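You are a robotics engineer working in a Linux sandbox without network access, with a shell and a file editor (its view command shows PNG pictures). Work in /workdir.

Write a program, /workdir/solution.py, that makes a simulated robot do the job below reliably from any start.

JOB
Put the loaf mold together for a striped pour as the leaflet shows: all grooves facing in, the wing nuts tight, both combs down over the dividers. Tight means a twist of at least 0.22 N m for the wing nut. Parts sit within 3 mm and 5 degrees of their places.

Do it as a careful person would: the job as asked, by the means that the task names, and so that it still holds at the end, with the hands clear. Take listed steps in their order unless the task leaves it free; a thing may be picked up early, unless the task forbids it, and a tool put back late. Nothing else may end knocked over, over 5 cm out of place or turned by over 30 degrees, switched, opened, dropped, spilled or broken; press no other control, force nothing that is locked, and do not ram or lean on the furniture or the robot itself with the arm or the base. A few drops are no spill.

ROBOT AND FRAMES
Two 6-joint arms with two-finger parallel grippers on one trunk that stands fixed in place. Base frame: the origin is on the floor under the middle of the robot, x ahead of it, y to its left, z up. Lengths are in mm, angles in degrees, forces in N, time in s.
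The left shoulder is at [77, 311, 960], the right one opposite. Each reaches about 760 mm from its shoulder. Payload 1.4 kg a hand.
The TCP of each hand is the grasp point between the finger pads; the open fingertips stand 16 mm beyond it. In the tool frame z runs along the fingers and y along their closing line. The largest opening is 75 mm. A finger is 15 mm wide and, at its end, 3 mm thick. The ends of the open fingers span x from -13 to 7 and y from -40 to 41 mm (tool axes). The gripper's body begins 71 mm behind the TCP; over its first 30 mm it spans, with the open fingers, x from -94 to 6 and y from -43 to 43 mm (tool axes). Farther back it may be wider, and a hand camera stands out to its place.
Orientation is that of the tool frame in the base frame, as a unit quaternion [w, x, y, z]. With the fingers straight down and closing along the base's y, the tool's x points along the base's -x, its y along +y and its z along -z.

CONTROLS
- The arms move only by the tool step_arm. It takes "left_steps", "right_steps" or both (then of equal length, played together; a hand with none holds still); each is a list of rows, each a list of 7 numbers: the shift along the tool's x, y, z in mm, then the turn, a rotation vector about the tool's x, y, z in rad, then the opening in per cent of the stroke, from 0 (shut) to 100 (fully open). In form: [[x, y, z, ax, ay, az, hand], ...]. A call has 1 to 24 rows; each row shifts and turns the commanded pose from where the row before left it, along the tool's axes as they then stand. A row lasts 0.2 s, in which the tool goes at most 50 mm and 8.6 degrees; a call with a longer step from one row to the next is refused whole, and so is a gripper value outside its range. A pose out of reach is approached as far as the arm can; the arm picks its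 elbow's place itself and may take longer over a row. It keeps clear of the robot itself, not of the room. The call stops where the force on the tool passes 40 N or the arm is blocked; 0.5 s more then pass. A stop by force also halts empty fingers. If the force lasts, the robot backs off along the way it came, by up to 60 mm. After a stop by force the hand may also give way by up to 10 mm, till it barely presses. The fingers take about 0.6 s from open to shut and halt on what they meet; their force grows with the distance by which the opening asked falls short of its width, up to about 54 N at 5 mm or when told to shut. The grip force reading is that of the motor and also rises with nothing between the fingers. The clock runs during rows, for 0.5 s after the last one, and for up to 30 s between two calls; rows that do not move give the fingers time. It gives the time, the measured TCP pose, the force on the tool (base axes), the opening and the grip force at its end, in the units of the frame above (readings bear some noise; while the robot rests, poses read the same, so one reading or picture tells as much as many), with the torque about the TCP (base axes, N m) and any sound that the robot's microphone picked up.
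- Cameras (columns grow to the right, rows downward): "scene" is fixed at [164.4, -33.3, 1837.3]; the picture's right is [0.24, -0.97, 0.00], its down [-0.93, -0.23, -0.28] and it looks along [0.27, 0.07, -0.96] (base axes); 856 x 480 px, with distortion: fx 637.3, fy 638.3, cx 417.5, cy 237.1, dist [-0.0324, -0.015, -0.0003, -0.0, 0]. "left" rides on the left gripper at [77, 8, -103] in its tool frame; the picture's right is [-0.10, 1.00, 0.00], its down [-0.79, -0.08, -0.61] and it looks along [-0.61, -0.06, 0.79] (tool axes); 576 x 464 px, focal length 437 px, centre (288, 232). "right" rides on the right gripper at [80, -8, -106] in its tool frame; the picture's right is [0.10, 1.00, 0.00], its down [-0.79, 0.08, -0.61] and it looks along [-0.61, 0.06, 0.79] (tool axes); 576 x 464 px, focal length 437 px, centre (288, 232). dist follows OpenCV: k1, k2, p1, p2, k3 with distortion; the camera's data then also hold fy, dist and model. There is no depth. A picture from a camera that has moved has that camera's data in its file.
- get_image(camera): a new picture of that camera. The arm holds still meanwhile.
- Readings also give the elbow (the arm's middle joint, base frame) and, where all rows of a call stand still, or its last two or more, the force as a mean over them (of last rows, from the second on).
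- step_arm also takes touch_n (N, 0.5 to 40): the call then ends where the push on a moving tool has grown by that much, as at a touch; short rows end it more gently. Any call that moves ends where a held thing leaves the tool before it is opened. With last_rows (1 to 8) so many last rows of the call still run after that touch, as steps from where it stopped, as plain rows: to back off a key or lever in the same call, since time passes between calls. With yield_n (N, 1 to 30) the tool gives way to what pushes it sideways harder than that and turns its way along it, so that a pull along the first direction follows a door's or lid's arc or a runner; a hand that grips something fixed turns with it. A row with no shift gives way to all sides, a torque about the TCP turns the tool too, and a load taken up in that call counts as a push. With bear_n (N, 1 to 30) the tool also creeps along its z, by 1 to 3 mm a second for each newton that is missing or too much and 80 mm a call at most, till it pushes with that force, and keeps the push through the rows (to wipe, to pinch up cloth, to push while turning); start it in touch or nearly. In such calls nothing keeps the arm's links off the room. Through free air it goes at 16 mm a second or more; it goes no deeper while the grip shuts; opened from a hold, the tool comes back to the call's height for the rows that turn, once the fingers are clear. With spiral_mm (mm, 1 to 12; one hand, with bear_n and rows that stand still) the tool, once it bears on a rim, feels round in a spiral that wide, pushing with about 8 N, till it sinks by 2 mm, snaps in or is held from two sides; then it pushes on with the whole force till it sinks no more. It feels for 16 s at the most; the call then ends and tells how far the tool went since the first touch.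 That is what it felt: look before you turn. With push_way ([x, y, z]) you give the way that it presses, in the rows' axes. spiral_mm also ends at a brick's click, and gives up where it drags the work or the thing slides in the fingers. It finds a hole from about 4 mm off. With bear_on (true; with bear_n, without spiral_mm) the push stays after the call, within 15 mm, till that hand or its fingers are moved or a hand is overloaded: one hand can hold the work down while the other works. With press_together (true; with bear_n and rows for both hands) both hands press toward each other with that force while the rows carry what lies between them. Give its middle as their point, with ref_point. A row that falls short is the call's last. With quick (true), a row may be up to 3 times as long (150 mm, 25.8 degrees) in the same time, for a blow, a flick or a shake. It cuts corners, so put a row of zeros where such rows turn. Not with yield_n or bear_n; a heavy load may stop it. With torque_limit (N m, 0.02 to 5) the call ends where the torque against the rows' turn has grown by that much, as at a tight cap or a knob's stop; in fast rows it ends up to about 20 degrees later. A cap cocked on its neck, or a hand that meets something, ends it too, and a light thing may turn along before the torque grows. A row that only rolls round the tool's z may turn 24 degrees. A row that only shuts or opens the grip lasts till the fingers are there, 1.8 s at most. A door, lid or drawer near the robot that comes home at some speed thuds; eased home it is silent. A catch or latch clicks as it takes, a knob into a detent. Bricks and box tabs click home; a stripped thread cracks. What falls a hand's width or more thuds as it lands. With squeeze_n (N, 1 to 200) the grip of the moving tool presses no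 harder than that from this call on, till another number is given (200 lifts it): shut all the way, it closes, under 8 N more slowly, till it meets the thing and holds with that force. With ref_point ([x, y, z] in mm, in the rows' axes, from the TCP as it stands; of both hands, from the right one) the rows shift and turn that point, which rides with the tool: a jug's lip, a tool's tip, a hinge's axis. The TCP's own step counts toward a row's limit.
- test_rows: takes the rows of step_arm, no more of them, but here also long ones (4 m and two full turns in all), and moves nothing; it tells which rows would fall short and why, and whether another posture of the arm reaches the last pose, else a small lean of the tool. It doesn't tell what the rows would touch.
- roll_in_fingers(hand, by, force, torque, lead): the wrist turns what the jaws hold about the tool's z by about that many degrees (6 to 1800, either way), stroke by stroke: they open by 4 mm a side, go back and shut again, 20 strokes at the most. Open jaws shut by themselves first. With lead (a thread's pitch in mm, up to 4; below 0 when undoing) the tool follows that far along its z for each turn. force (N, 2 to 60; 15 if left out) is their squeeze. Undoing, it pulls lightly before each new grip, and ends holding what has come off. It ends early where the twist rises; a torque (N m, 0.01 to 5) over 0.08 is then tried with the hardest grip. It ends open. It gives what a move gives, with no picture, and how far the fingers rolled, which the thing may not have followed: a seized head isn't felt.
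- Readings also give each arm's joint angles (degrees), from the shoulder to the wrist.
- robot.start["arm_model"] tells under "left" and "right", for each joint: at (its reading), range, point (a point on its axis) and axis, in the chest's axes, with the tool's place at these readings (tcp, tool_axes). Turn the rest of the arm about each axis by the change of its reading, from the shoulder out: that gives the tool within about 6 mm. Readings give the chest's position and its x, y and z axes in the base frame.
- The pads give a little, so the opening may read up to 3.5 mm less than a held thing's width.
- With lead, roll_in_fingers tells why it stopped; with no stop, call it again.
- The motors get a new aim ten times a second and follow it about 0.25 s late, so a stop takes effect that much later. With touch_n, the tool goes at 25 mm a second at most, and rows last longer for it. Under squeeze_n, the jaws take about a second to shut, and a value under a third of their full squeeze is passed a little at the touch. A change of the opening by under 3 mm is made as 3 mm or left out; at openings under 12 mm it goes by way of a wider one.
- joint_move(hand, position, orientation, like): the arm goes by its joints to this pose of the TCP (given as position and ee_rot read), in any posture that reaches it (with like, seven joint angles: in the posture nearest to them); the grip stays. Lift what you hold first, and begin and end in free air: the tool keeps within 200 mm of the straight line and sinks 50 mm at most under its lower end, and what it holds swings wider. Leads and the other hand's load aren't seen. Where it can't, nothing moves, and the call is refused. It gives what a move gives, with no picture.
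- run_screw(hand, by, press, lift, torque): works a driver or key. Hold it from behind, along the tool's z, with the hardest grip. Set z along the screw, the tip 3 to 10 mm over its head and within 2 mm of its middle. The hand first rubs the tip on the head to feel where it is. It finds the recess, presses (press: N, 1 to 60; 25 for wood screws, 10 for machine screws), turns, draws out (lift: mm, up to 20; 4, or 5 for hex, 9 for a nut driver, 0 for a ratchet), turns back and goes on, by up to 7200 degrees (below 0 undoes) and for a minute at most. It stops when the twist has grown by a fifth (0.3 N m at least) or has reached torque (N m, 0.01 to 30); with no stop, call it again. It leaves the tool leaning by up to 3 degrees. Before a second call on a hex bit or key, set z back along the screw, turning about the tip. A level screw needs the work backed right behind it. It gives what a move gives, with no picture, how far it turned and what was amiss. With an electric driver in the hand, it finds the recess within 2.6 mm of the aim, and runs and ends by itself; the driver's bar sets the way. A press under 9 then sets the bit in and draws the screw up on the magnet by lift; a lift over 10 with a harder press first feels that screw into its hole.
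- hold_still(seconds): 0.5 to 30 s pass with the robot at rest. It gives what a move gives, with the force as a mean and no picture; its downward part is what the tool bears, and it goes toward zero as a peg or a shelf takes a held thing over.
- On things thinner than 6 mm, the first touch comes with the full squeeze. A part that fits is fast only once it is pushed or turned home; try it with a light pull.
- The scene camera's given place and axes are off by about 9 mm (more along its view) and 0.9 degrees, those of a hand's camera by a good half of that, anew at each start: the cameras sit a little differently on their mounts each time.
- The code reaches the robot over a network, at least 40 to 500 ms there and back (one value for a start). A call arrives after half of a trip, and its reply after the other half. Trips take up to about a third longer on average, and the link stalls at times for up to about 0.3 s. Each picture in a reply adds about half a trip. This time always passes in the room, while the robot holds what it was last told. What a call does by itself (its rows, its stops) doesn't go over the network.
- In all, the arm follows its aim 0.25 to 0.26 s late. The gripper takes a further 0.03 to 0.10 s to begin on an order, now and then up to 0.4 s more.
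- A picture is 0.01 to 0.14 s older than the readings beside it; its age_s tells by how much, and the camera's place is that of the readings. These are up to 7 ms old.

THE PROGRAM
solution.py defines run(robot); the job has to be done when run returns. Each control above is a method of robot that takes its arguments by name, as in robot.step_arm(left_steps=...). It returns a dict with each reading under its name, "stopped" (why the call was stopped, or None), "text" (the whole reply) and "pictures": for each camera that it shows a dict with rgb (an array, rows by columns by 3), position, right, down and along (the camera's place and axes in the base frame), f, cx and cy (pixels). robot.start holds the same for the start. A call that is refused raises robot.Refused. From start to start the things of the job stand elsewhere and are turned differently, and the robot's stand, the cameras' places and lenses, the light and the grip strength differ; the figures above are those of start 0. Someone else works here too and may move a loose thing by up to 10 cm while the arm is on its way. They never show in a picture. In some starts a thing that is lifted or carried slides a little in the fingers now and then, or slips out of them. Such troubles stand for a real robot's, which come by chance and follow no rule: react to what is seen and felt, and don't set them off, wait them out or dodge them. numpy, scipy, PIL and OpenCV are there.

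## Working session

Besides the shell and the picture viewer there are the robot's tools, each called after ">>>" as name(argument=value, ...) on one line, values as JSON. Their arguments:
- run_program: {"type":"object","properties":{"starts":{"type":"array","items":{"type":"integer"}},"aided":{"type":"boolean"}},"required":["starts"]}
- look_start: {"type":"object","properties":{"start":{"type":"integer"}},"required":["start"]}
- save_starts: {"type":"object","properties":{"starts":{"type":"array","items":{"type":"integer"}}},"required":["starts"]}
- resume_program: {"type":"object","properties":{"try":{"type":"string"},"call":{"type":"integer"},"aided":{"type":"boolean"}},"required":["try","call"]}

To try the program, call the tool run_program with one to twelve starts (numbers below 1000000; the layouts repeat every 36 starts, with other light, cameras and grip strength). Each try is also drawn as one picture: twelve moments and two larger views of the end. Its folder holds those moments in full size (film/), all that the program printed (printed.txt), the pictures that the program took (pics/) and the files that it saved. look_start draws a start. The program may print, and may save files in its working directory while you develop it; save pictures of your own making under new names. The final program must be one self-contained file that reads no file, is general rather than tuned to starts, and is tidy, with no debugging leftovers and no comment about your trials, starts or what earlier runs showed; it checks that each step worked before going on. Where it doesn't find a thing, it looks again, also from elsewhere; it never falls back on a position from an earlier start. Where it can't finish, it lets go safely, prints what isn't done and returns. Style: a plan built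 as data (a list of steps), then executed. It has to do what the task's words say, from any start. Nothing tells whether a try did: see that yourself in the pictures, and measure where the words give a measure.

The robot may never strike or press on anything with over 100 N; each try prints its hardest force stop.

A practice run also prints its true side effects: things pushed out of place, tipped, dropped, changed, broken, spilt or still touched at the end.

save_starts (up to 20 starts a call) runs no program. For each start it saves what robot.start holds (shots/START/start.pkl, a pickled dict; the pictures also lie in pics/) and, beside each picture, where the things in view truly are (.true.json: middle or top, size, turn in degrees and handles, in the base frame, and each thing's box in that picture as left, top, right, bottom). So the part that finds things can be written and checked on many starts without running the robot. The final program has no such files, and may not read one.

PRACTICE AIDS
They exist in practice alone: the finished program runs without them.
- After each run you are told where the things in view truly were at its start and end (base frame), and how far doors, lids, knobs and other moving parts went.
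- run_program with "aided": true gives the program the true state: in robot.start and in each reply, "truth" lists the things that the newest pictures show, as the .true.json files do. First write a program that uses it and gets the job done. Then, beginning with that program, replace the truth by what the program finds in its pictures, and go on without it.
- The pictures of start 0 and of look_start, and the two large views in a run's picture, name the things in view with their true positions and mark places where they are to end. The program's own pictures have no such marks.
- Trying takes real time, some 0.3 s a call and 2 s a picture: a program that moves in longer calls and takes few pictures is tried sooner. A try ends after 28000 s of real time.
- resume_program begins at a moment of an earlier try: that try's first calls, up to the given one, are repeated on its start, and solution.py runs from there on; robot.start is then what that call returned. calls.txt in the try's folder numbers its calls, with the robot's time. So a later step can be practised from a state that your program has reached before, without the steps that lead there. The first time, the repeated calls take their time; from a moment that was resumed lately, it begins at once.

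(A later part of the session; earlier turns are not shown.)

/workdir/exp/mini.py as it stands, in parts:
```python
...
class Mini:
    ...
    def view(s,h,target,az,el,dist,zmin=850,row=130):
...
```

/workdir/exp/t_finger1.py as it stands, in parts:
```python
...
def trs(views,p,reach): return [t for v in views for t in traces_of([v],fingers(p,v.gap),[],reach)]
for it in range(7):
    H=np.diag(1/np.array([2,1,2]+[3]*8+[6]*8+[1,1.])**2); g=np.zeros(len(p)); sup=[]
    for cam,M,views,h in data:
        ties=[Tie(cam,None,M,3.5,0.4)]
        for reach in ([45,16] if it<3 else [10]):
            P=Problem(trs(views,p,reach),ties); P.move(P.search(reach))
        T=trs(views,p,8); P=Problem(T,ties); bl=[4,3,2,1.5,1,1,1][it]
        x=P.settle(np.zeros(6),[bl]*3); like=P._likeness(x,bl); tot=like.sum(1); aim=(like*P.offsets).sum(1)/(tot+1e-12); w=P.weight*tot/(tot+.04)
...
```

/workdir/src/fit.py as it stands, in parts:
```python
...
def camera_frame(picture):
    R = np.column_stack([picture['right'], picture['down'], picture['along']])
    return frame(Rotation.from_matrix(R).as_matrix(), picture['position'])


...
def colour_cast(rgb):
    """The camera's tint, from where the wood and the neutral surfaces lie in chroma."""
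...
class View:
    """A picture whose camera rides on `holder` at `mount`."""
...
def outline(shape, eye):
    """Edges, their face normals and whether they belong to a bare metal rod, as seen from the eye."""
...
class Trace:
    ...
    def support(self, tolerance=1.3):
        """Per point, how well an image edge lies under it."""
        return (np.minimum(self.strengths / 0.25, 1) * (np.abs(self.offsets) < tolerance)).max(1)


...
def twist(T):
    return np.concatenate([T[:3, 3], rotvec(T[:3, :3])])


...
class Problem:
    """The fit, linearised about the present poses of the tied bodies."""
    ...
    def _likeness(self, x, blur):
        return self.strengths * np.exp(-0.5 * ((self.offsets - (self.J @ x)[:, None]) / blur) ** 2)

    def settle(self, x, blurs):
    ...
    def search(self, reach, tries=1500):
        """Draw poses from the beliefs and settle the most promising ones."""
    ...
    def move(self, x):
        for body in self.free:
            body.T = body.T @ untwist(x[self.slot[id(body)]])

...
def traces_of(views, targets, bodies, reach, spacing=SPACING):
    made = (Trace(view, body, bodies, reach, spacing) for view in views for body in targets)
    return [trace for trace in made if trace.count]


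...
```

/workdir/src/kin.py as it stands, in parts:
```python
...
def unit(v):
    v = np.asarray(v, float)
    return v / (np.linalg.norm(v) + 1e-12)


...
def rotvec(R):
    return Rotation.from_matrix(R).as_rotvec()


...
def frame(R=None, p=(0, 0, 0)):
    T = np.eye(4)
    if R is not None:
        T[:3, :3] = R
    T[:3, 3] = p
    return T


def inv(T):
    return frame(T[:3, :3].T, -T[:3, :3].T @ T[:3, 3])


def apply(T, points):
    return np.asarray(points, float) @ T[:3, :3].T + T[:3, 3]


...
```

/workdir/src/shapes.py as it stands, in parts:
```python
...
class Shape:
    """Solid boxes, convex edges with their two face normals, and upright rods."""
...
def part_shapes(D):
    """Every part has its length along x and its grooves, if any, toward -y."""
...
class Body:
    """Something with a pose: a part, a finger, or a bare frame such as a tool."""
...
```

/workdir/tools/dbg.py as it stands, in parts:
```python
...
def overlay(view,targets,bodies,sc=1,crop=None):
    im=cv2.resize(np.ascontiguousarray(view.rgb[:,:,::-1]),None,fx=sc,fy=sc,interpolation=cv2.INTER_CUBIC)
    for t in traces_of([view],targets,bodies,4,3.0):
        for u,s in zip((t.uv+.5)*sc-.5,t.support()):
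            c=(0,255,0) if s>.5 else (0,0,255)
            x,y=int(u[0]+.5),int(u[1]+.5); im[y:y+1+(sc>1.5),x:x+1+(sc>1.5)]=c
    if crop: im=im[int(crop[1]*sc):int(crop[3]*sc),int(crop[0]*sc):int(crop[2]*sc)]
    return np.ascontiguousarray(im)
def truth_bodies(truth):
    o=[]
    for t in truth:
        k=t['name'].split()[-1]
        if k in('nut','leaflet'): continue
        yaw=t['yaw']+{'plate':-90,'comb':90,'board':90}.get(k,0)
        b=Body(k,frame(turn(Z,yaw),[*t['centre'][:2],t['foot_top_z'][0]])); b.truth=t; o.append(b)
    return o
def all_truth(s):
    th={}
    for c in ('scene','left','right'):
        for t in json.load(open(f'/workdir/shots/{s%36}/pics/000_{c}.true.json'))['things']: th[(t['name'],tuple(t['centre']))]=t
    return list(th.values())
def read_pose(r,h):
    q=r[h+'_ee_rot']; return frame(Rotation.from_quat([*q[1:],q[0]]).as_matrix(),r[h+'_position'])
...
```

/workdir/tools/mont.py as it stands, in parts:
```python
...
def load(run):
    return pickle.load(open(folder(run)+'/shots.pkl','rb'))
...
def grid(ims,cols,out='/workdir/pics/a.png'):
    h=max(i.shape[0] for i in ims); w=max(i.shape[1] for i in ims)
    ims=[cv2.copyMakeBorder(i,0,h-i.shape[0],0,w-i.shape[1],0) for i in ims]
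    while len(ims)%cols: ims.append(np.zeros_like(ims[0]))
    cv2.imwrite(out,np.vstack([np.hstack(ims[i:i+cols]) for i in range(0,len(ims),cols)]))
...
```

View /workdir/pics/a.png

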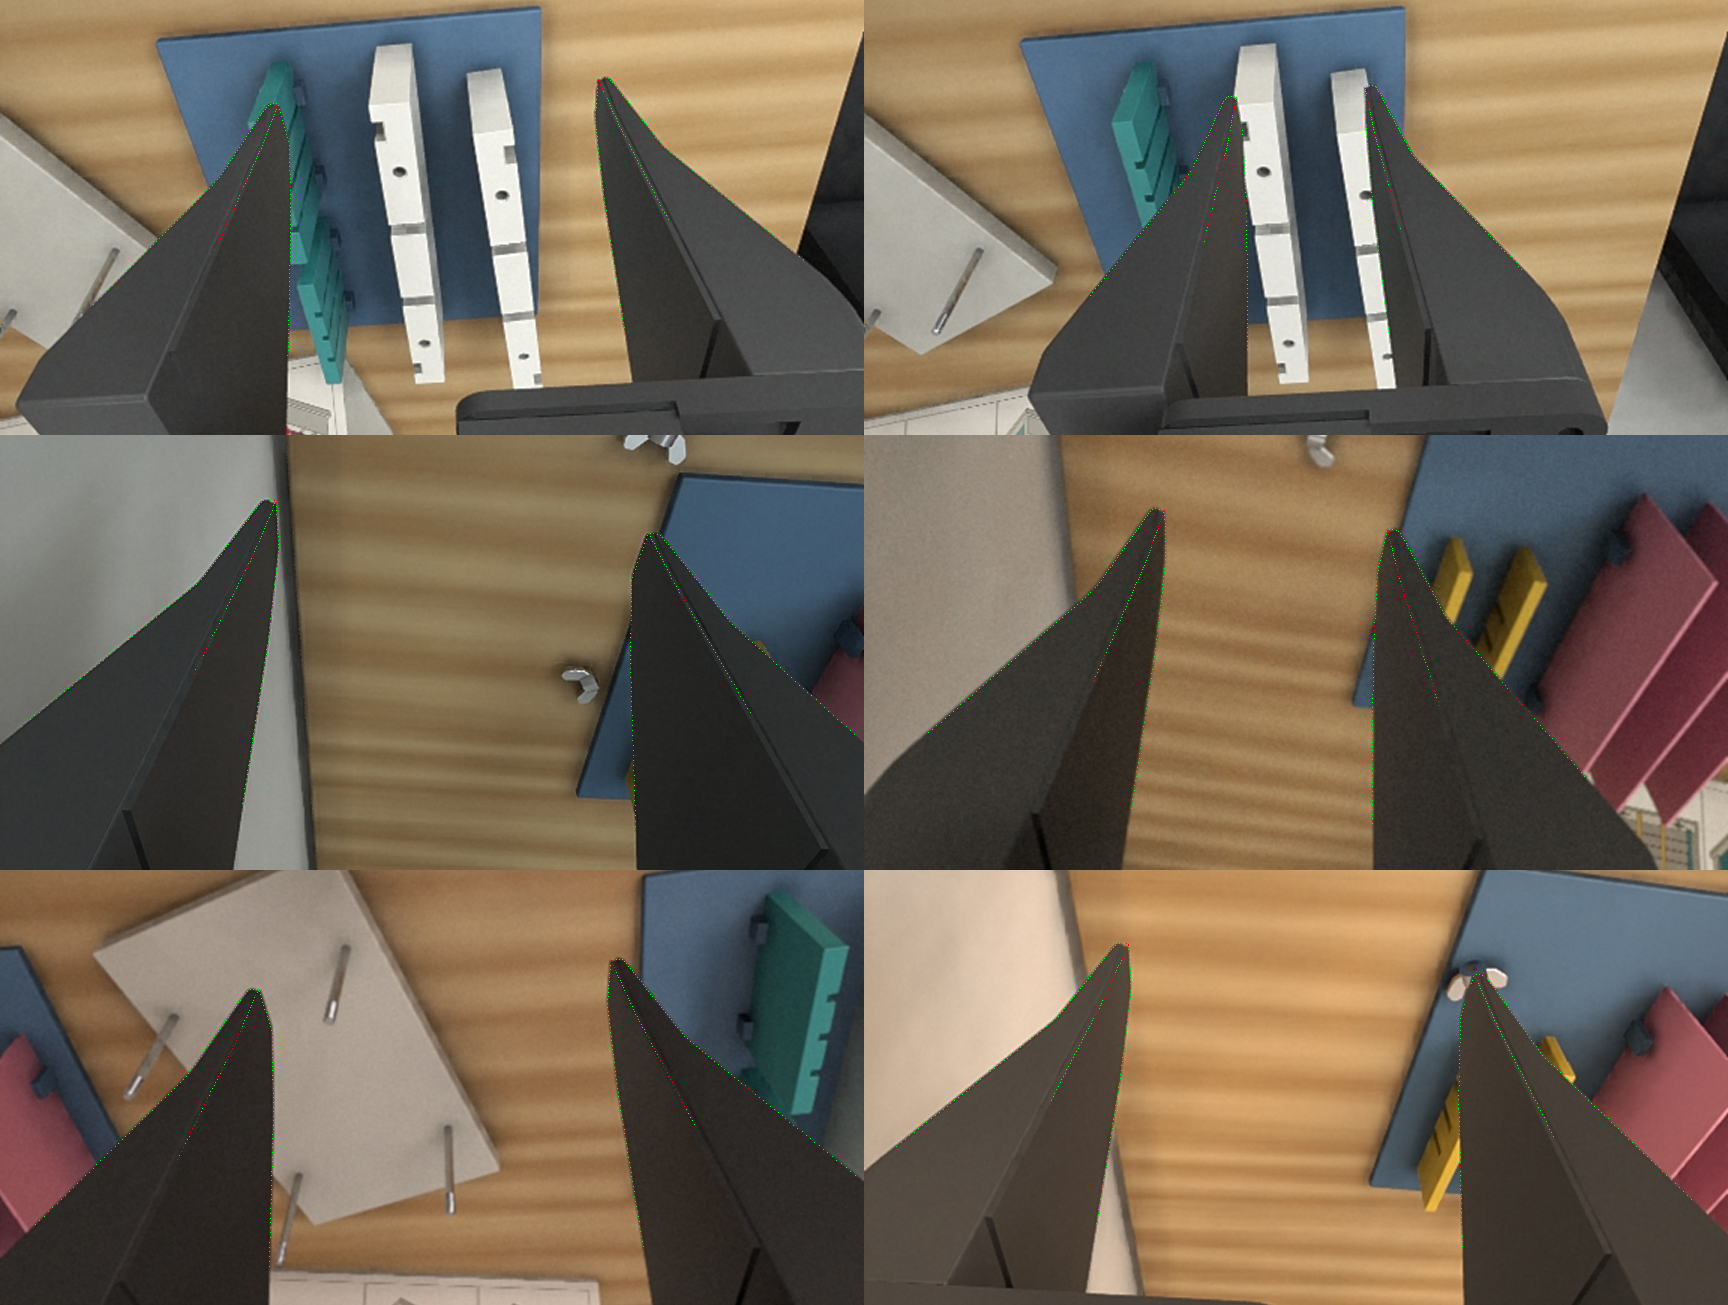

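```bash
cd /workdir; sed -i 's/for it in range(7):/for it in range(16):/; s/bl=\[4,3,2,1.5,1,1,1\]\[it\]/bl=([4,3,2,1.5]+[1]*20)[it]/; s/Tie(cam,None,M,3.5,0.4)/Tie(cam,None,M,5,0.35)/' exp/t_finger1.py; python3 exp/t_finger1.py | tail -10
```

```text
11 [  6.58  -0.58  12.03   2.55   3.21   4.37   5.73   7.25  11.23  15.72  20.2   -4.69  -7.54 -12.1  -17.84 -22.94 -28.08 -33.18 -38.31   1.25   3.39] 0.9043793 0.80900544
12 [  6.56  -0.57  12.05   2.57   3.23   4.39   5.75   7.27  11.27  15.76  20.24  -4.67  -7.54 -12.11 -17.85 -22.96 -28.12 -33.23 -38.38   1.27   3.45] 0.90446854 0.81600976
13 [  6.55  -0.56  12.07   2.59   3.24   4.4    5.76   7.29  11.3   15.79  20.27  -4.66  -7.55 -12.11 -17.86 -22.98 -28.15 -33.27 -38.43   1.28   3.5 ] 0.90415734 0.8263196
14 [  6.54  -0.56  12.11   2.61   3.25   4.42   5.78   7.31  11.32  15.81  20.3   -4.65  -7.58 -12.14 -17.88 -23.02 -28.2  -33.33 -38.5    1.29   3.56] 0.9045301 0.8315586
15 [  6.52  -0.55  12.15   2.63   3.27   4.44   5.79   7.34  11.36  15.85  20.33  -4.64  -7.6  -12.17 -17.91 -23.05 -28.25 -33.4  -38.58   1.3    3.63] 0.9029687 0.8324148
[[ 11.    -0.58 -14.65   0.08   0.14  -0.31]
 [ -4.41  -5.6    6.66  -0.09  -0.27  -0.29]
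 [ -1.28  -2.    -3.48   0.13  -0.15  -0.83]
 [ -3.45   5.     5.92   0.06   0.19  -0.22]]
[-0.02 -0.52 -1.72 -0.12 -0.02 -0.17] [4.55 3.28 5.53 0.28 0.29 0.39] [14.38  9.31 17.32  1.05  0.95  0.93]
```

```bash
cd /workdir; cat > src/gripper.py <<'E'

# ---------------------------------------------------------------- the gripper

STROKE = 75.0
# A finger's outer front edge, inner back edge and inner front edge: x, distance from the pad, z.
FINGER_OUTER = [(6.7, 2.2, 13.4), (6.7, 3.05, 10), (6.8, 4.2, 3), (6.9, 5.55, -5), (7.0, 7.1, -14), (7.2, 11.05, -24),
                (7.3, 15.5, -35), (7.5, 20.0, -46)]
FINGER_BACK = [(-5.1, 0, 13.4), (-8.0, 0, 10), (-12.7, 0, 5), (-18.25, 0.1, -1), (-23.3, 0.4, -7), (-28.4, 0.7, -13),
               (-33.5, 1.0, -19), (-38.5, 1.3, -25)]
FINGER_INNER = [(6.7, 0, 13.4), (6.9, 0.35, -5), (7.3, 2.2, -35)]
# Slabs that enclose a finger: upper z, lower z, reach toward -x, thickness.
FINGER_SLABS = [(14.5, 10, 8, 3.2), (10, 4, 14, 4.3), (4, -4, 21, 5.7), (-4, -14, 30, 7.4), (-14, -22, 37, 10.5),
                (-22, -30, 45, 13.8), (-30, -38, 56, 17), (-38, -48, 74, 21), (-48, -71, 94, 26)]
HAND_BOXES = [([-94, -50, -101], [10, 50, -62]), ([-84, -40, -205], [-6, 40, -101])]


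def finger_shape(s):
    A, B, C = (np.array(line) * [1, s, 1] for line in (FINGER_OUTER, FINGER_BACK, FINGER_INNER))
    edges = [[A[0], C[0]], [C[0], B[0]], C[:2], C[1:]]
    normals = [[X, Z], [-s * Y, Z], [X, -s * Y], [X, -s * Y]]
    for k in range(len(A) - 1):
        edges += [A[k:k + 2], B[k:k + 2]]
        normals += [[X, s * unit(np.cross(X, A[k + 1] - A[k]))], [-s * Y, unit(np.cross(Y, B[k + 1] - B[k]))]]
    boxes = [([-back, min(0, s * thick), lo], [7.5, max(0, s * thick), hi]) for hi, lo, back, thick in FINGER_SLABS]
    return Shape('dark', boxes, edges, normals)


FINGERS = {s: finger_shape(s) for s in (-1, 1)}


def gripper_boxes(gap, camera=None, grow=0.0):
    boxes = [FINGERS[s].boxes + [0, s * gap / 2, 0] for s in (-1, 1)] + [np.array(HAND_BOXES, float)]
    if camera is not None:
        boxes.append(np.array([[camera - 18, camera + [22, 18, 14]], [[-6, -18, -135], [camera[0], 18, -108]]]))
    return np.concatenate(boxes) + np.array([[-grow], [grow]])


class Glove:
    """A gripper as something that hides what lies behind it."""

    def __init__(self, tool, gap, camera=None, grow=0.5):
        self.tool, self.shape = tool, Shape('dark', gripper_boxes(gap, camera, grow))

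    @property
    def T(self):
        return self.tool.T


def calibrate_mount(pictures, gaps, given, cast):
    """The camera's true place on the gripper, from how the fingers lie in its pictures."""
    camera = Body('camera', given.copy())
    views = [View(picture, camera, np.eye(4), cast, gap) for picture, gap in zip(pictures, gaps)]
    ties = [Tie(camera, None, given, 6.0, 0.3)]
    for reach in (55, 20, 8, 5, 5):
        traces = [trace for view in views for s in (-1, 1)
                  for trace in traces_of([view], [Body('finger', frame(None, s * view.gap / 2 * Y), FINGERS[s])], [], reach)]
        problem = Problem(traces, ties)
        problem.move(problem.search(reach, 3000) if reach > 6 else problem.settle(np.zeros(6), (1.5, 1, 1, 0.8)))
    return camera.T, float(np.mean(np.concatenate([trace.support() for trace in traces])))
E
cat > exp/t_ba.py <<'E'
for f in ('src/kin','src/shapes','src/fit','src/gripper','tools/dbg'): exec(open(f'/workdir/{f}.py').read())
def setup(runs,start):
    S=load(runs[0]); mounts={}; casts={}
    for h,i0 in (('left',0),('right',7)):
        M=inv(read_pose(S[i0]['read'],h))@camera_frame(S[i0]); casts[h]=np.median([colour_cast(s['rgb']) for s in S if s['camera']==h][:12],0)
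        mounts[h],sup=calibrate_mount(S[i0:i0+4],[s['read'][h+'_finger_gap'] for s in S[i0:i0+4]],M,casts[h]); print(h,mounts[h][:3,3],sup,casts[h])
    shots=[s for s in S if s['tag']=='cal']+[s for r in runs[1:] for s in load(r) if int(s['tag']) not in (13,14,15)]
    bodies=truth_bodies(all_truth(start)); views=[]
    for s in shots:
        h=s['camera']; tool=Body('tool',read_pose(s['read'],h)); v=View(s,tool,mounts[h],casts[h]); v.blockers=[Glove(tool,75)]
        v.read=tool.T.copy(); v.hand=h; v.q=np.delete(s['read'][h+'_joint angles'],2); views.append(v)
    return bodies,views
if __name__=='__main__':
  out={}
  for runs,start in ((['5_0','4'],0),(['5_8'],8)):
    bodies,views=setup(runs,start); t0=time.time()
    for v in views:
        P=fit([v],bodies,bodies,[Tie(v.holder,None,v.read,5,2.5)],50)
        v.ok=np.mean(np.concatenate([t.support() for t in P.traces])) if P.traces else 0
    print(time.time()-t0,np.array([v.ok for v in views]))
    out[start]=[v.holder.T for v in views]
    if start==0: grid([overlay(v,bodies,bodies) for v in views[0:60:10]],3)
    for v in views[::3]:
        print(v.hand,round(v.ok,2),v.q,v.holder.T[:3,3]-v.read[:3,3],np.degrees(rotvec(v.read[:3,:3].T@v.holder.T[:3,:3])))
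  pickle.dump(out,open('/tmp/ba0.pkl','wb'))
E
time python3 exp/t_ba.py
```

```text
left [  88.14    6.24 -117.  ] 0.8750361204147339 [-0.01 -0.02]
right [ 74.98 -13.7  -98.71] 0.9212682843208313 [-0.03 -0.03]
7.4143877029418945 [0.77 0.76 0.59 0.81 0.68 0.8  0.76 0.83 0.82 0.75 0.65 0.83 0.72 0.76 0.69 0.7  0.7  0.72 0.7  0.75 0.74 0.82 0.71 0.65 0.82 0.79 0.66 0.74 0.67 0.83 0.83 0.81 0.8  0.87 0.72 0.69 0.72 0.79 0.72 0.79 0.71 0.88 0.66
 0.87 0.71 0.71 0.73 0.75 0.78 0.68 0.77 0.85 0.71 0.74 0.67 0.94 0.55 0.87 0.7  0.98 0.92 0.82 0.82 0.63 0.69]
left 0.77 [ 36.7  23.9  95.2  54.4 116.4 -88.9] [-1.36 -4.2  -5.41] [1.6  4.2  2.15]
left 0.81 [  9.5  26.1  79.5  66.3 119.3 -94.2] [ 3.58 -1.28  1.59] [1.63 0.8  1.76]
left 0.76 [ 29.8   6.4 100.6  59.4  94.1  65.9] [ -1.66  -2.61 -10.79] [-3.54 -2.06  1.84]
left 0.75 [-34.4  31.1  85.7  67.8  68.4  71. ] [ 0.53 -6.56 -3.91] [-2.09 -0.8   0.51]
left 0.72 [  63.    39.5   78.7   75.5  136.6 -109.5] [ 9.   -0.35  4.76] [1.55 1.15 1.55]
left 0.7 [-2.3 15.3 98.2 62.  91.9 29.6] [-1.33 -0.53  1.05] [-1.46  1.05  1.06]
left 0.7 [ 52.5  15.1  97.3  55.9 120.3 -79. ] [ 5.63  8.81 -3.52] [0.7  1.14 1.78]
left 0.82 [ 16.4  23.2  97.8  57.7 131.9 -95.6] [ 4.26 -1.49  2.91] [1.17 0.94 2.01]
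right 0.82 [39.  49.2 50.4 63.1 65.2 93.8] [  0.22  -8.39 -14.67] [ 0.56 -0.7   2.52]
right 0.74 [-14.8  37.4  85.7  60.8  60.8  79.9] [ 1.5   0.39 -2.12] [ 1.58 -0.3   2.62]
right 0.83 [ 72.9  49.5  57.7  60.3 131.3 -98.1] [ 2.09 -9.81 -9.3 ] [-0.49  1.31  1.19]
right 0.87 [ 44.2  19.7  99.2  56.6 113.7  85.8] [ 2.81 -7.93 -0.8 ] [ 1.26 -1.26  1.48]
right 0.72 [ 52.3  42.8  56.7  56.3 108.4 -99.1] [ -2.57 -15.73 -13.87] [0.07 0.89 2.36]
right 0.79 [ 39.6  42.5  64.9  73.9 130.2 -91.3] [ 4.61 -6.2   2.56] [-0.63  0.26  1.07]
right 0.66 [41.6 27.3 81.2 48.9 85.4 98.7] [ 4.25 -1.01  4.43] [ 1.95 -1.39  3.  ]
left 0.71 [ -0.9  34.2  93.7  62.5 110.8 -52.5] [ 2.99 -1.87  1.23] [0.05 2.53 1.27]
left 0.78 [-34.3  41.2  70.5  73.   70.3 -99.6] [ 0.92 -4.4  -2.58] [2.1  0.79 0.67]
left 0.85 [  4.1   6.6 123.7  33.6 110.5  56.5] [-1.58  1.23 -1.29] [-1.54 -0.22  1.56]
left 0.67 [ 28.6  12.7 110.9  42.9  82.2 -25.1] [ -4.65   0.24 -22.85] [-2.63 -0.52  0.59]
right 0.87 [ 23.5  32.6 107.5  44.   89.6   9.1] [ 3.47 -4.92  3.65] [-0.45  3.54  1.26]
right 0.92 [-13.4   1.5 151.5   1.7  84.4  -6.7] [-2.52  1.07 -3.13] [0.6  1.43 2.28]
right 0.63 [21.6 30.4 86.6 57.1 89.9  6.8] [-1.16 -5.77 -2.02] [0.59 0.4  2.02]
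left [  78.28    5.47 -108.68] 0.9060137271881104 [ 0.03 -0.07]
right [ 75.91  -3.26 -99.89] 0.8469525575637817 [ 0.06 -0.1 ]
4.337517023086548 [0.84 0.84 0.6  0.69 0.66 0.79 0.56 0.79 0.78 0.75 0.68 0.75 0.75 0.75 0.75 0.72 0.77 0.79 0.69 0.67 0.59 0.7  0.79 0.71 0.7  0.76 0.66 0.73 0.73 0.8  0.73 0.71 0.64 0.75 0.71 0.76 0.68 0.74 0.77 0.71 0.77 0.77 0.71
 0.7 ]
left 0.84 [ 48.4  36.3  76.4  66.2 117.3 -76.1] [-3.13 -9.51 -3.56] [-0.46  3.86 -2.47]
left 0.69 [ 29.3   5.2 107.5  62.1 120.8 -88.8] [-2.38 -2.43  6.48] [-1.08  2.23 -3.65]
left 0.56 [43.4 15.7 90.  61.9 96.9 79.1] [ 1.45 -4.27 -3.68] [ 0.41 -2.09 -2.25]
left 0.75 [-27.1  11.2 113.8  64.3  70.9  63. ] [-0.6   2.76 -3.11] [ 0.72 -2.76 -2.1 ]
left 0.75 [  63.6   29.4   71.6   78.2  123.7 -104.6] [-3.39 -6.68 -0.3 ] [ 0.57  2.63 -2.82]
left 0.72 [ 17.8  -2.7 118.7  60.4  93.3  49.5] [ 1.98 -2.21  0.9 ] [ 0.29 -2.63 -2.79]
left 0.69 [29.9 30.8 78.9 67.5 70.  61.2] [ 2.7   3.79 -8.91] [ 0.6  -1.62 -1.49]
left 0.7 [ 38.6   9.1 116.8  62.8 129.3 -86.1] [-1.89 -3.72  6.03] [-1.38  2.22 -4.13]
right 0.7 [31.  32.1 79.5 55.4 63.2 85.1] [ -1.99 -10.22  -5.69] [-2.59  1.34 -3.15]
right 0.73 [ 10.   30.5  98.   62.1 117.4 -54.1] [ 0.82  2.28 -3.86] [ 1.84 -0.83 -0.94]
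right 0.73 [ 59.6  58.9  50.7  71.7 133.  -86.9] [-5.25  7.34 -8.88] [ 1.36  0.73 -0.97]
right 0.75 [-29.9  -6.4 119.   65.4  60.   89.4] [-4.47 -7.37 -0.1 ] [-0.92  1.26 -2.82]
right 0.68 [23.3 39.1 74.3 62.7 74.8 71.8] [ 5.23 12.15 -7.27] [ 2.38 -1.78 -0.28]
right 0.71 [-25.8  15.8 111.   63.1  68.6  53.2] [-2.38 -5.66 -2.8 ] [-1.8   0.28 -2.81]
right 0.71 [35.4 30.  81.  60.6 78.4 57.6] [ -1.89  -0.9  -10.1 ] [-1.52 -1.46 -2.47]
real	0m18.386s
user	0m29.845s
sys	0m1.006s
```

View /workdir/pics/a.png

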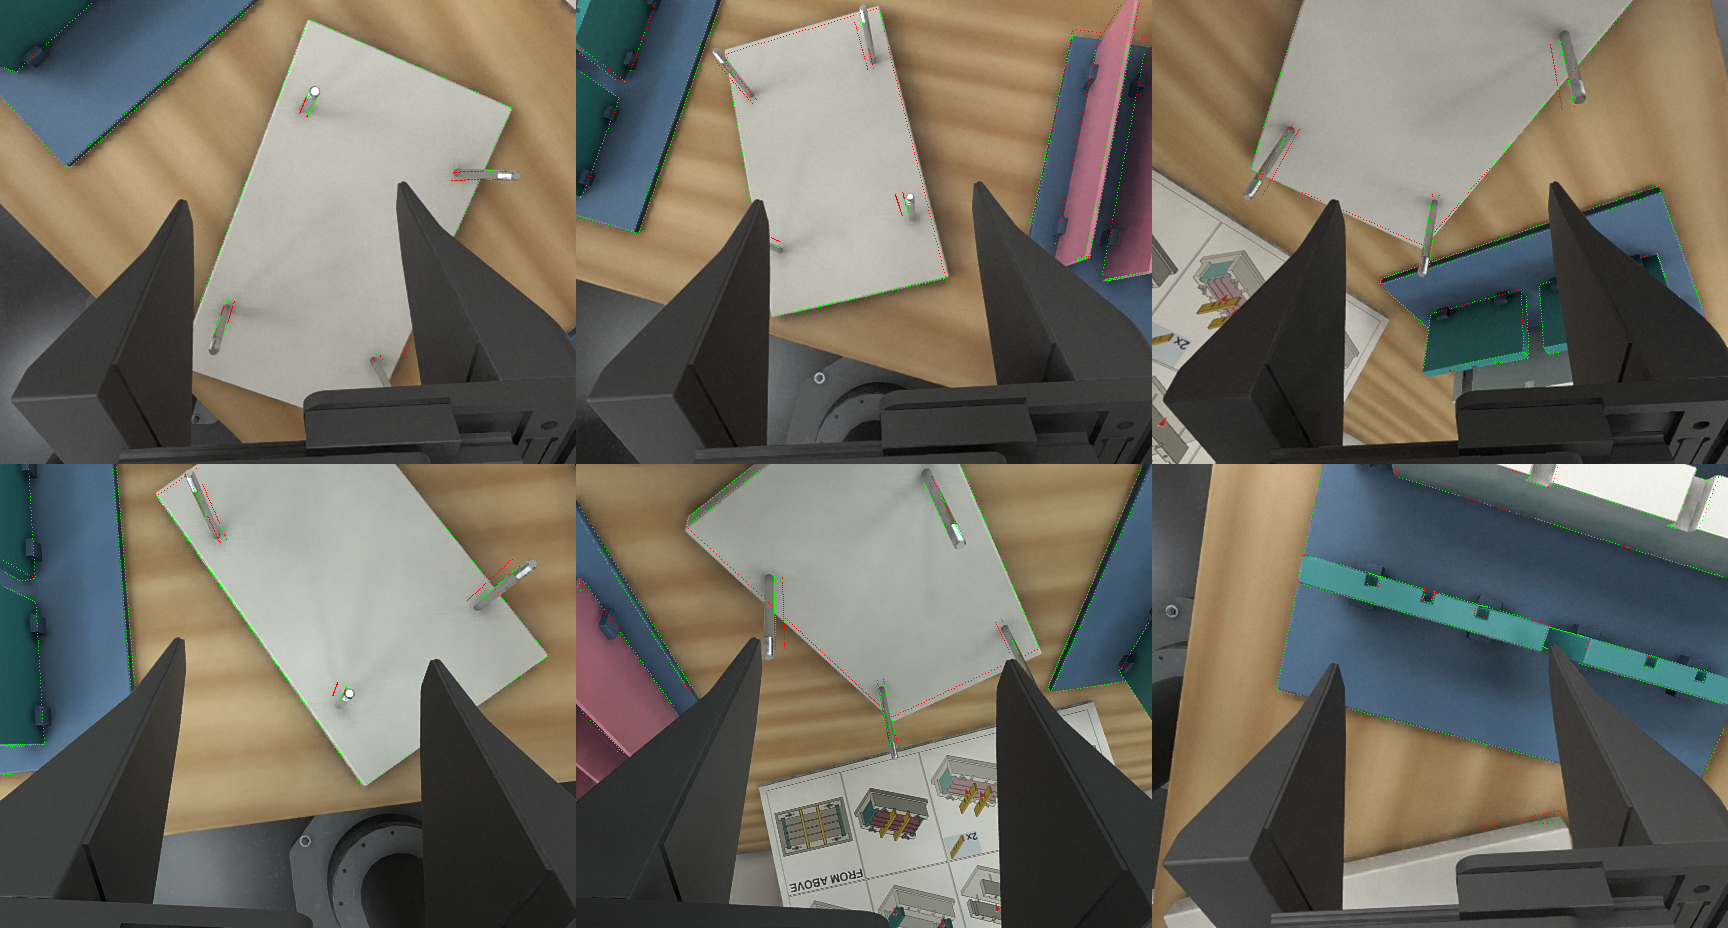

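```bash
cd /workdir; cat > exp/t_dims.py <<'E'
__name__='x'; exec(open('/workdir/exp/t_ba.py').read())
sets=[setup(['5_0','4'],0),setup(['5_8'],8)]; T0=pickle.load(open('/tmp/ba0.pkl','rb'))
D=dict(DIM); D['sx']=74; D['sy']=59; D['bh']=15; keys=list(D)
def setshapes(D):
    S=part_shapes(D)
    for bodies,_ in sets:
        for b in bodies: b.shape=S[b.kind]
for (bodies,views),k in zip(sets,(0,8)):
    for v,T in zip(views,T0[k]): v.holder.T=T
    for b in bodies: b.T0=b.T.copy()
fs=0
for it in range(12):
    setshapes(D); SS=[part_shapes({**D,k:D[k]+.001}) for k in keys]
    n=len(keys)+1; H=np.eye(n)*1/2**2; g=np.zeros(n); keep=[]
    for bodies,views in sets:
        ties=[Tie(v.holder,None,v.read,8,3) for v in views]+[Tie(b,None,b.T0,[.5,.5,.05] if b.truth['tilt']<3 else 3,[.1,.1,.4] if b.truth['tilt']==0 else 4) for b in bodies]
        if it in (2,4,6):
            for v in views: fit([v],bodies,bodies,[Tie(v.holder,None,v.read,4,2.5)],40)
        bl=[4,3,2.5,2,1.5,1.2,1,1,.8,.8,.7,.7][it]
        T=traces_of(views,bodies,bodies,8); P=Problem(T,ties); x=P.settle(np.zeros(len(P.g)),[bl]*2)
        like=P._likeness(x,bl); tot=like.sum(1); aim=(like*P.offsets).sum(1)/(tot+1e-12); w=P.weight*tot/(tot+.04); Js=[]
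        for t in T:
            eye=apply(inv(t.body.T),t.view.T[:3,3]); e0=outline(t.body.shape,eye)[0][t.edge]; a=np.linalg.norm(t.points-e0[:,0],axis=1)/np.linalg.norm(e0[:,1]-e0[:,0],axis=1)
            J=np.zeros((t.count,n))
            for k,S in enumerate(SS):
                e=outline(S[t.body.kind],eye)[0][t.edge]; J[:,k]=((e[:,0]+(e[:,1]-e[:,0])*a[:,None]-t.points)/.001*t.by_body[:,:3]).sum(1)
            J[:,-1]=((t.uv-t.view.centre)*t.across).sum(1)/100; Js.append(J)
        Js=np.concatenate(Js); A=P.H+(P.J.T*w)@P.J; B=(P.J.T*w)@Js; b=P.g+P.J.T@(w*aim)
        H+=(Js.T*w)@Js-B.T@np.linalg.solve(A,B); g+=Js.T@(w*aim)-B.T@np.linalg.solve(A,b); keep.append((P,A,B,b,np.mean(np.concatenate([t.support(.8) for t in T]))))
    H[keys.index('bl'),keys.index('bl')]+=1e6*(it<4)
    d=np.linalg.solve(H,g)
    for P,A,B,b,_ in keep: P.move(np.linalg.solve(A,b-B@d))
    for k,v in zip(keys,d): D[k]+=v
    for _,views in sets:
        for v in views: v.f=v.f*(1+d[-1]/100)
    if it%3==2: print(it,[round(float(k[-1]),2) for k in keep],views[0].f,{k:round(float(v),2) for k,v in D.items()})
for bodies,views in sets:
    for b in bodies: print(b.kind,twist(inv(b.T0)@b.T)*[1,1,1,57.3,57.3,57.3])
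pickle.dump([[(v.hand,v.q,v.read,v.holder.T) for v in views] for _,views in sets],open('/tmp/ba1.pkl','wb'))
setshapes(D); bodies,views=sets[0]
grid([overlay(views[i],bodies,bodies,1.5,(0,0,576,350)) for i in (0,40,45,47,50,60)],2)
E
time python3 exp/t_dims.py
```

```text
left [  88.14    6.24 -117.  ] 0.8750361204147339 [-0.01 -0.02]
right [ 74.98 -13.7  -98.71] 0.9212682843208313 [-0.03 -0.03]
left [  78.28    5.47 -108.68] 0.9060137271881104 [ 0.03 -0.07]
right [ 75.91  -3.26 -99.89] 0.8469525575637817 [ 0.06 -0.1 ]
2 [0.76, 0.7] [437.39 437.39] {'wl': 124.66, 'wt': 11.02, 'wh': 67.87, 'gx': 106.71, 'gw': 6.48, 'gd': 6.04, 'nx': 32.86, 'nw': 4.54, 'nd': 9.39, 'sx': 76.59, 'hy': -0.05, 'hr': 2.84, 'pl': 54.92, 'pt': 5.71, 'ph': 67.5, 'py': 24.82, 'pw': 2.13, 'pd': 4.97, 'bl': 135.0, 'bw': 79.8, 'bh': 16.9, 'sy': 59.73, 'sr': 1.5, 'cl': 71.39, 'ct': 3.88, 'ch': 35.98, 'cy': 24.84, 'cw': 2.57, 'cd': 22.38, 'dl': 104.48, 'dt': 0.98, 'dh': 83.73, 'rl': 139.72, 'rw': 119.47, 'rh': 4.47}
5 [0.87, 0.84] [436.54 436.54] {'wl': 124.53, 'wt': 11.04, 'wh': 68.94, 'gx': 106.64, 'gw': 6.44, 'gd': 5.98, 'nx': 32.88, 'nw': 4.69, 'nd': 8.82, 'sx': 77.7, 'hy': -0.01, 'hr': 3.81, 'pl': 54.84, 'pt': 5.71, 'ph': 68.43, 'py': 24.94, 'pw': 2.55, 'pd': 5.27, 'bl': 134.61, 'bw': 79.62, 'bh': 17.27, 'sy': 59.73, 'sr': 1.5, 'cl': 71.41, 'ct': 3.88, 'ch': 36.53, 'cy': 24.96, 'cw': 2.84, 'cd': 23.19, 'dl': 104.13, 'dt': 1.35, 'dh': 83.57, 'rl': 139.46, 'rw': 119.46, 'rh': 6.05}
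8 [0.88, 0.89] [436.26 436.26] {'wl': 124.55, 'wt': 11.04, 'wh': 68.98, 'gx': 106.65, 'gw': 6.43, 'gd': 5.96, 'nx': 32.89, 'nw': 4.69, 'nd': 8.9, 'sx': 77.69, 'hy': -0.03, 'hr': 3.8, 'pl': 54.84, 'pt': 5.72, 'ph': 68.51, 'py': 24.93, 'pw': 2.58, 'pd': 5.28, 'bl': 134.62, 'bw': 79.63, 'bh': 17.28, 'sy': 59.73, 'sr': 1.5, 'cl': 71.43, 'ct': 3.89, 'ch': 36.6, 'cy': 24.94, 'cw': 2.9, 'cd': 23.29, 'dl': 104.11, 'dt': 1.38, 'dh': 83.57, 'rl': 139.47, 'rw': 119.47, 'rh': 6.15}
11 [0.88, 0.89] [436.25 436.25] {'wl': 124.55, 'wt': 11.05, 'wh': 68.97, 'gx': 106.64, 'gw': 6.42, 'gd': 5.95, 'nx': 32.89, 'nw': 4.69, 'nd': 8.93, 'sx': 77.69, 'hy': -0.03, 'hr': 3.8, 'pl': 54.84, 'pt': 5.72, 'ph': 68.52, 'py': 24.93, 'pw': 2.59, 'pd': 5.28, 'bl': 134.63, 'bw': 79.64, 'bh': 17.36, 'sy': 59.73, 'sr': 1.5, 'cl': 71.45, 'ct': 3.89, 'ch': 36.6, 'cy': 24.94, 'cw': 2.92, 'cd': 23.27, 'dl': 104.11, 'dt': 1.38, 'dh': 83.57, 'rl': 139.46, 'rw': 119.47, 'rh': 6.17}
base [ 0.39  0.32  0.73 -0.29 -0.19  0.29]
wall [ 0.18 -0.    0.08 -0.3   0.05  0.34]
plate [ 0.1  -0.19 -0.15 -0.2   0.06 -0.3 ]
wall [-0.52  0.62 -0.1   0.3  -0.06 -0.26]
plate [-0.24 -0.1  -0.15 -0.22  0.04 -0.31]
divider [ 0.04 -1.35 -0.18 -2.44 -0.35  0.09]
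divider [ 0.03 -1.35 -0.07 -2.51 -0.33  0.05]
divider [-0.02 -1.32 -0.02 -2.59 -0.28  0.05]
comb [-0.06  0.93  0.08 -0.28 -0.22  0.06]
comb [-0.05  1.01  0.09 -0.22 -0.21  0.05]
board [ 0.05  0.92 -0.04  0.31 -0.02 -0.27]
board [ 0.18  0.87 -0.25 -0.17 -0.2   0.04]
base [-0.44  0.33  0.45 -0.1   0.03 -0.12]
wall [ 1.35  5.03  6.39  7.92 -1.87  0.19]
plate [-0.16  0.01 -0.14 -0.19 -0.02 -0.48]
wall [ 0.    0.12 -0.04  0.32  0.03 -0.49]
plate [ 0.53 -0.33 -0.02 -0.18 -0.09 -0.45]
divider [-0.27 -1.2  -0.18 -2.54  0.31  0.01]
divider [-0.19 -1.24 -0.06 -2.65  0.23 -0.03]
divider [-0.13 -1.09 -0.01 -2.56  0.24  0.02]
comb [-0.13  1.06  0.03 -0.28  0.08  0.03]
comb [ 0.82  1.14  0.03 -0.26  0.12  0.01]
board [ 0.31  0.37 -0.02  0.34  0.09 -0.48]
board [-0.14  1.07 -0.04 -0.12  0.28  0.03]
real	1m22.613s
user	2m2.634s
sys	0m3.312s
```

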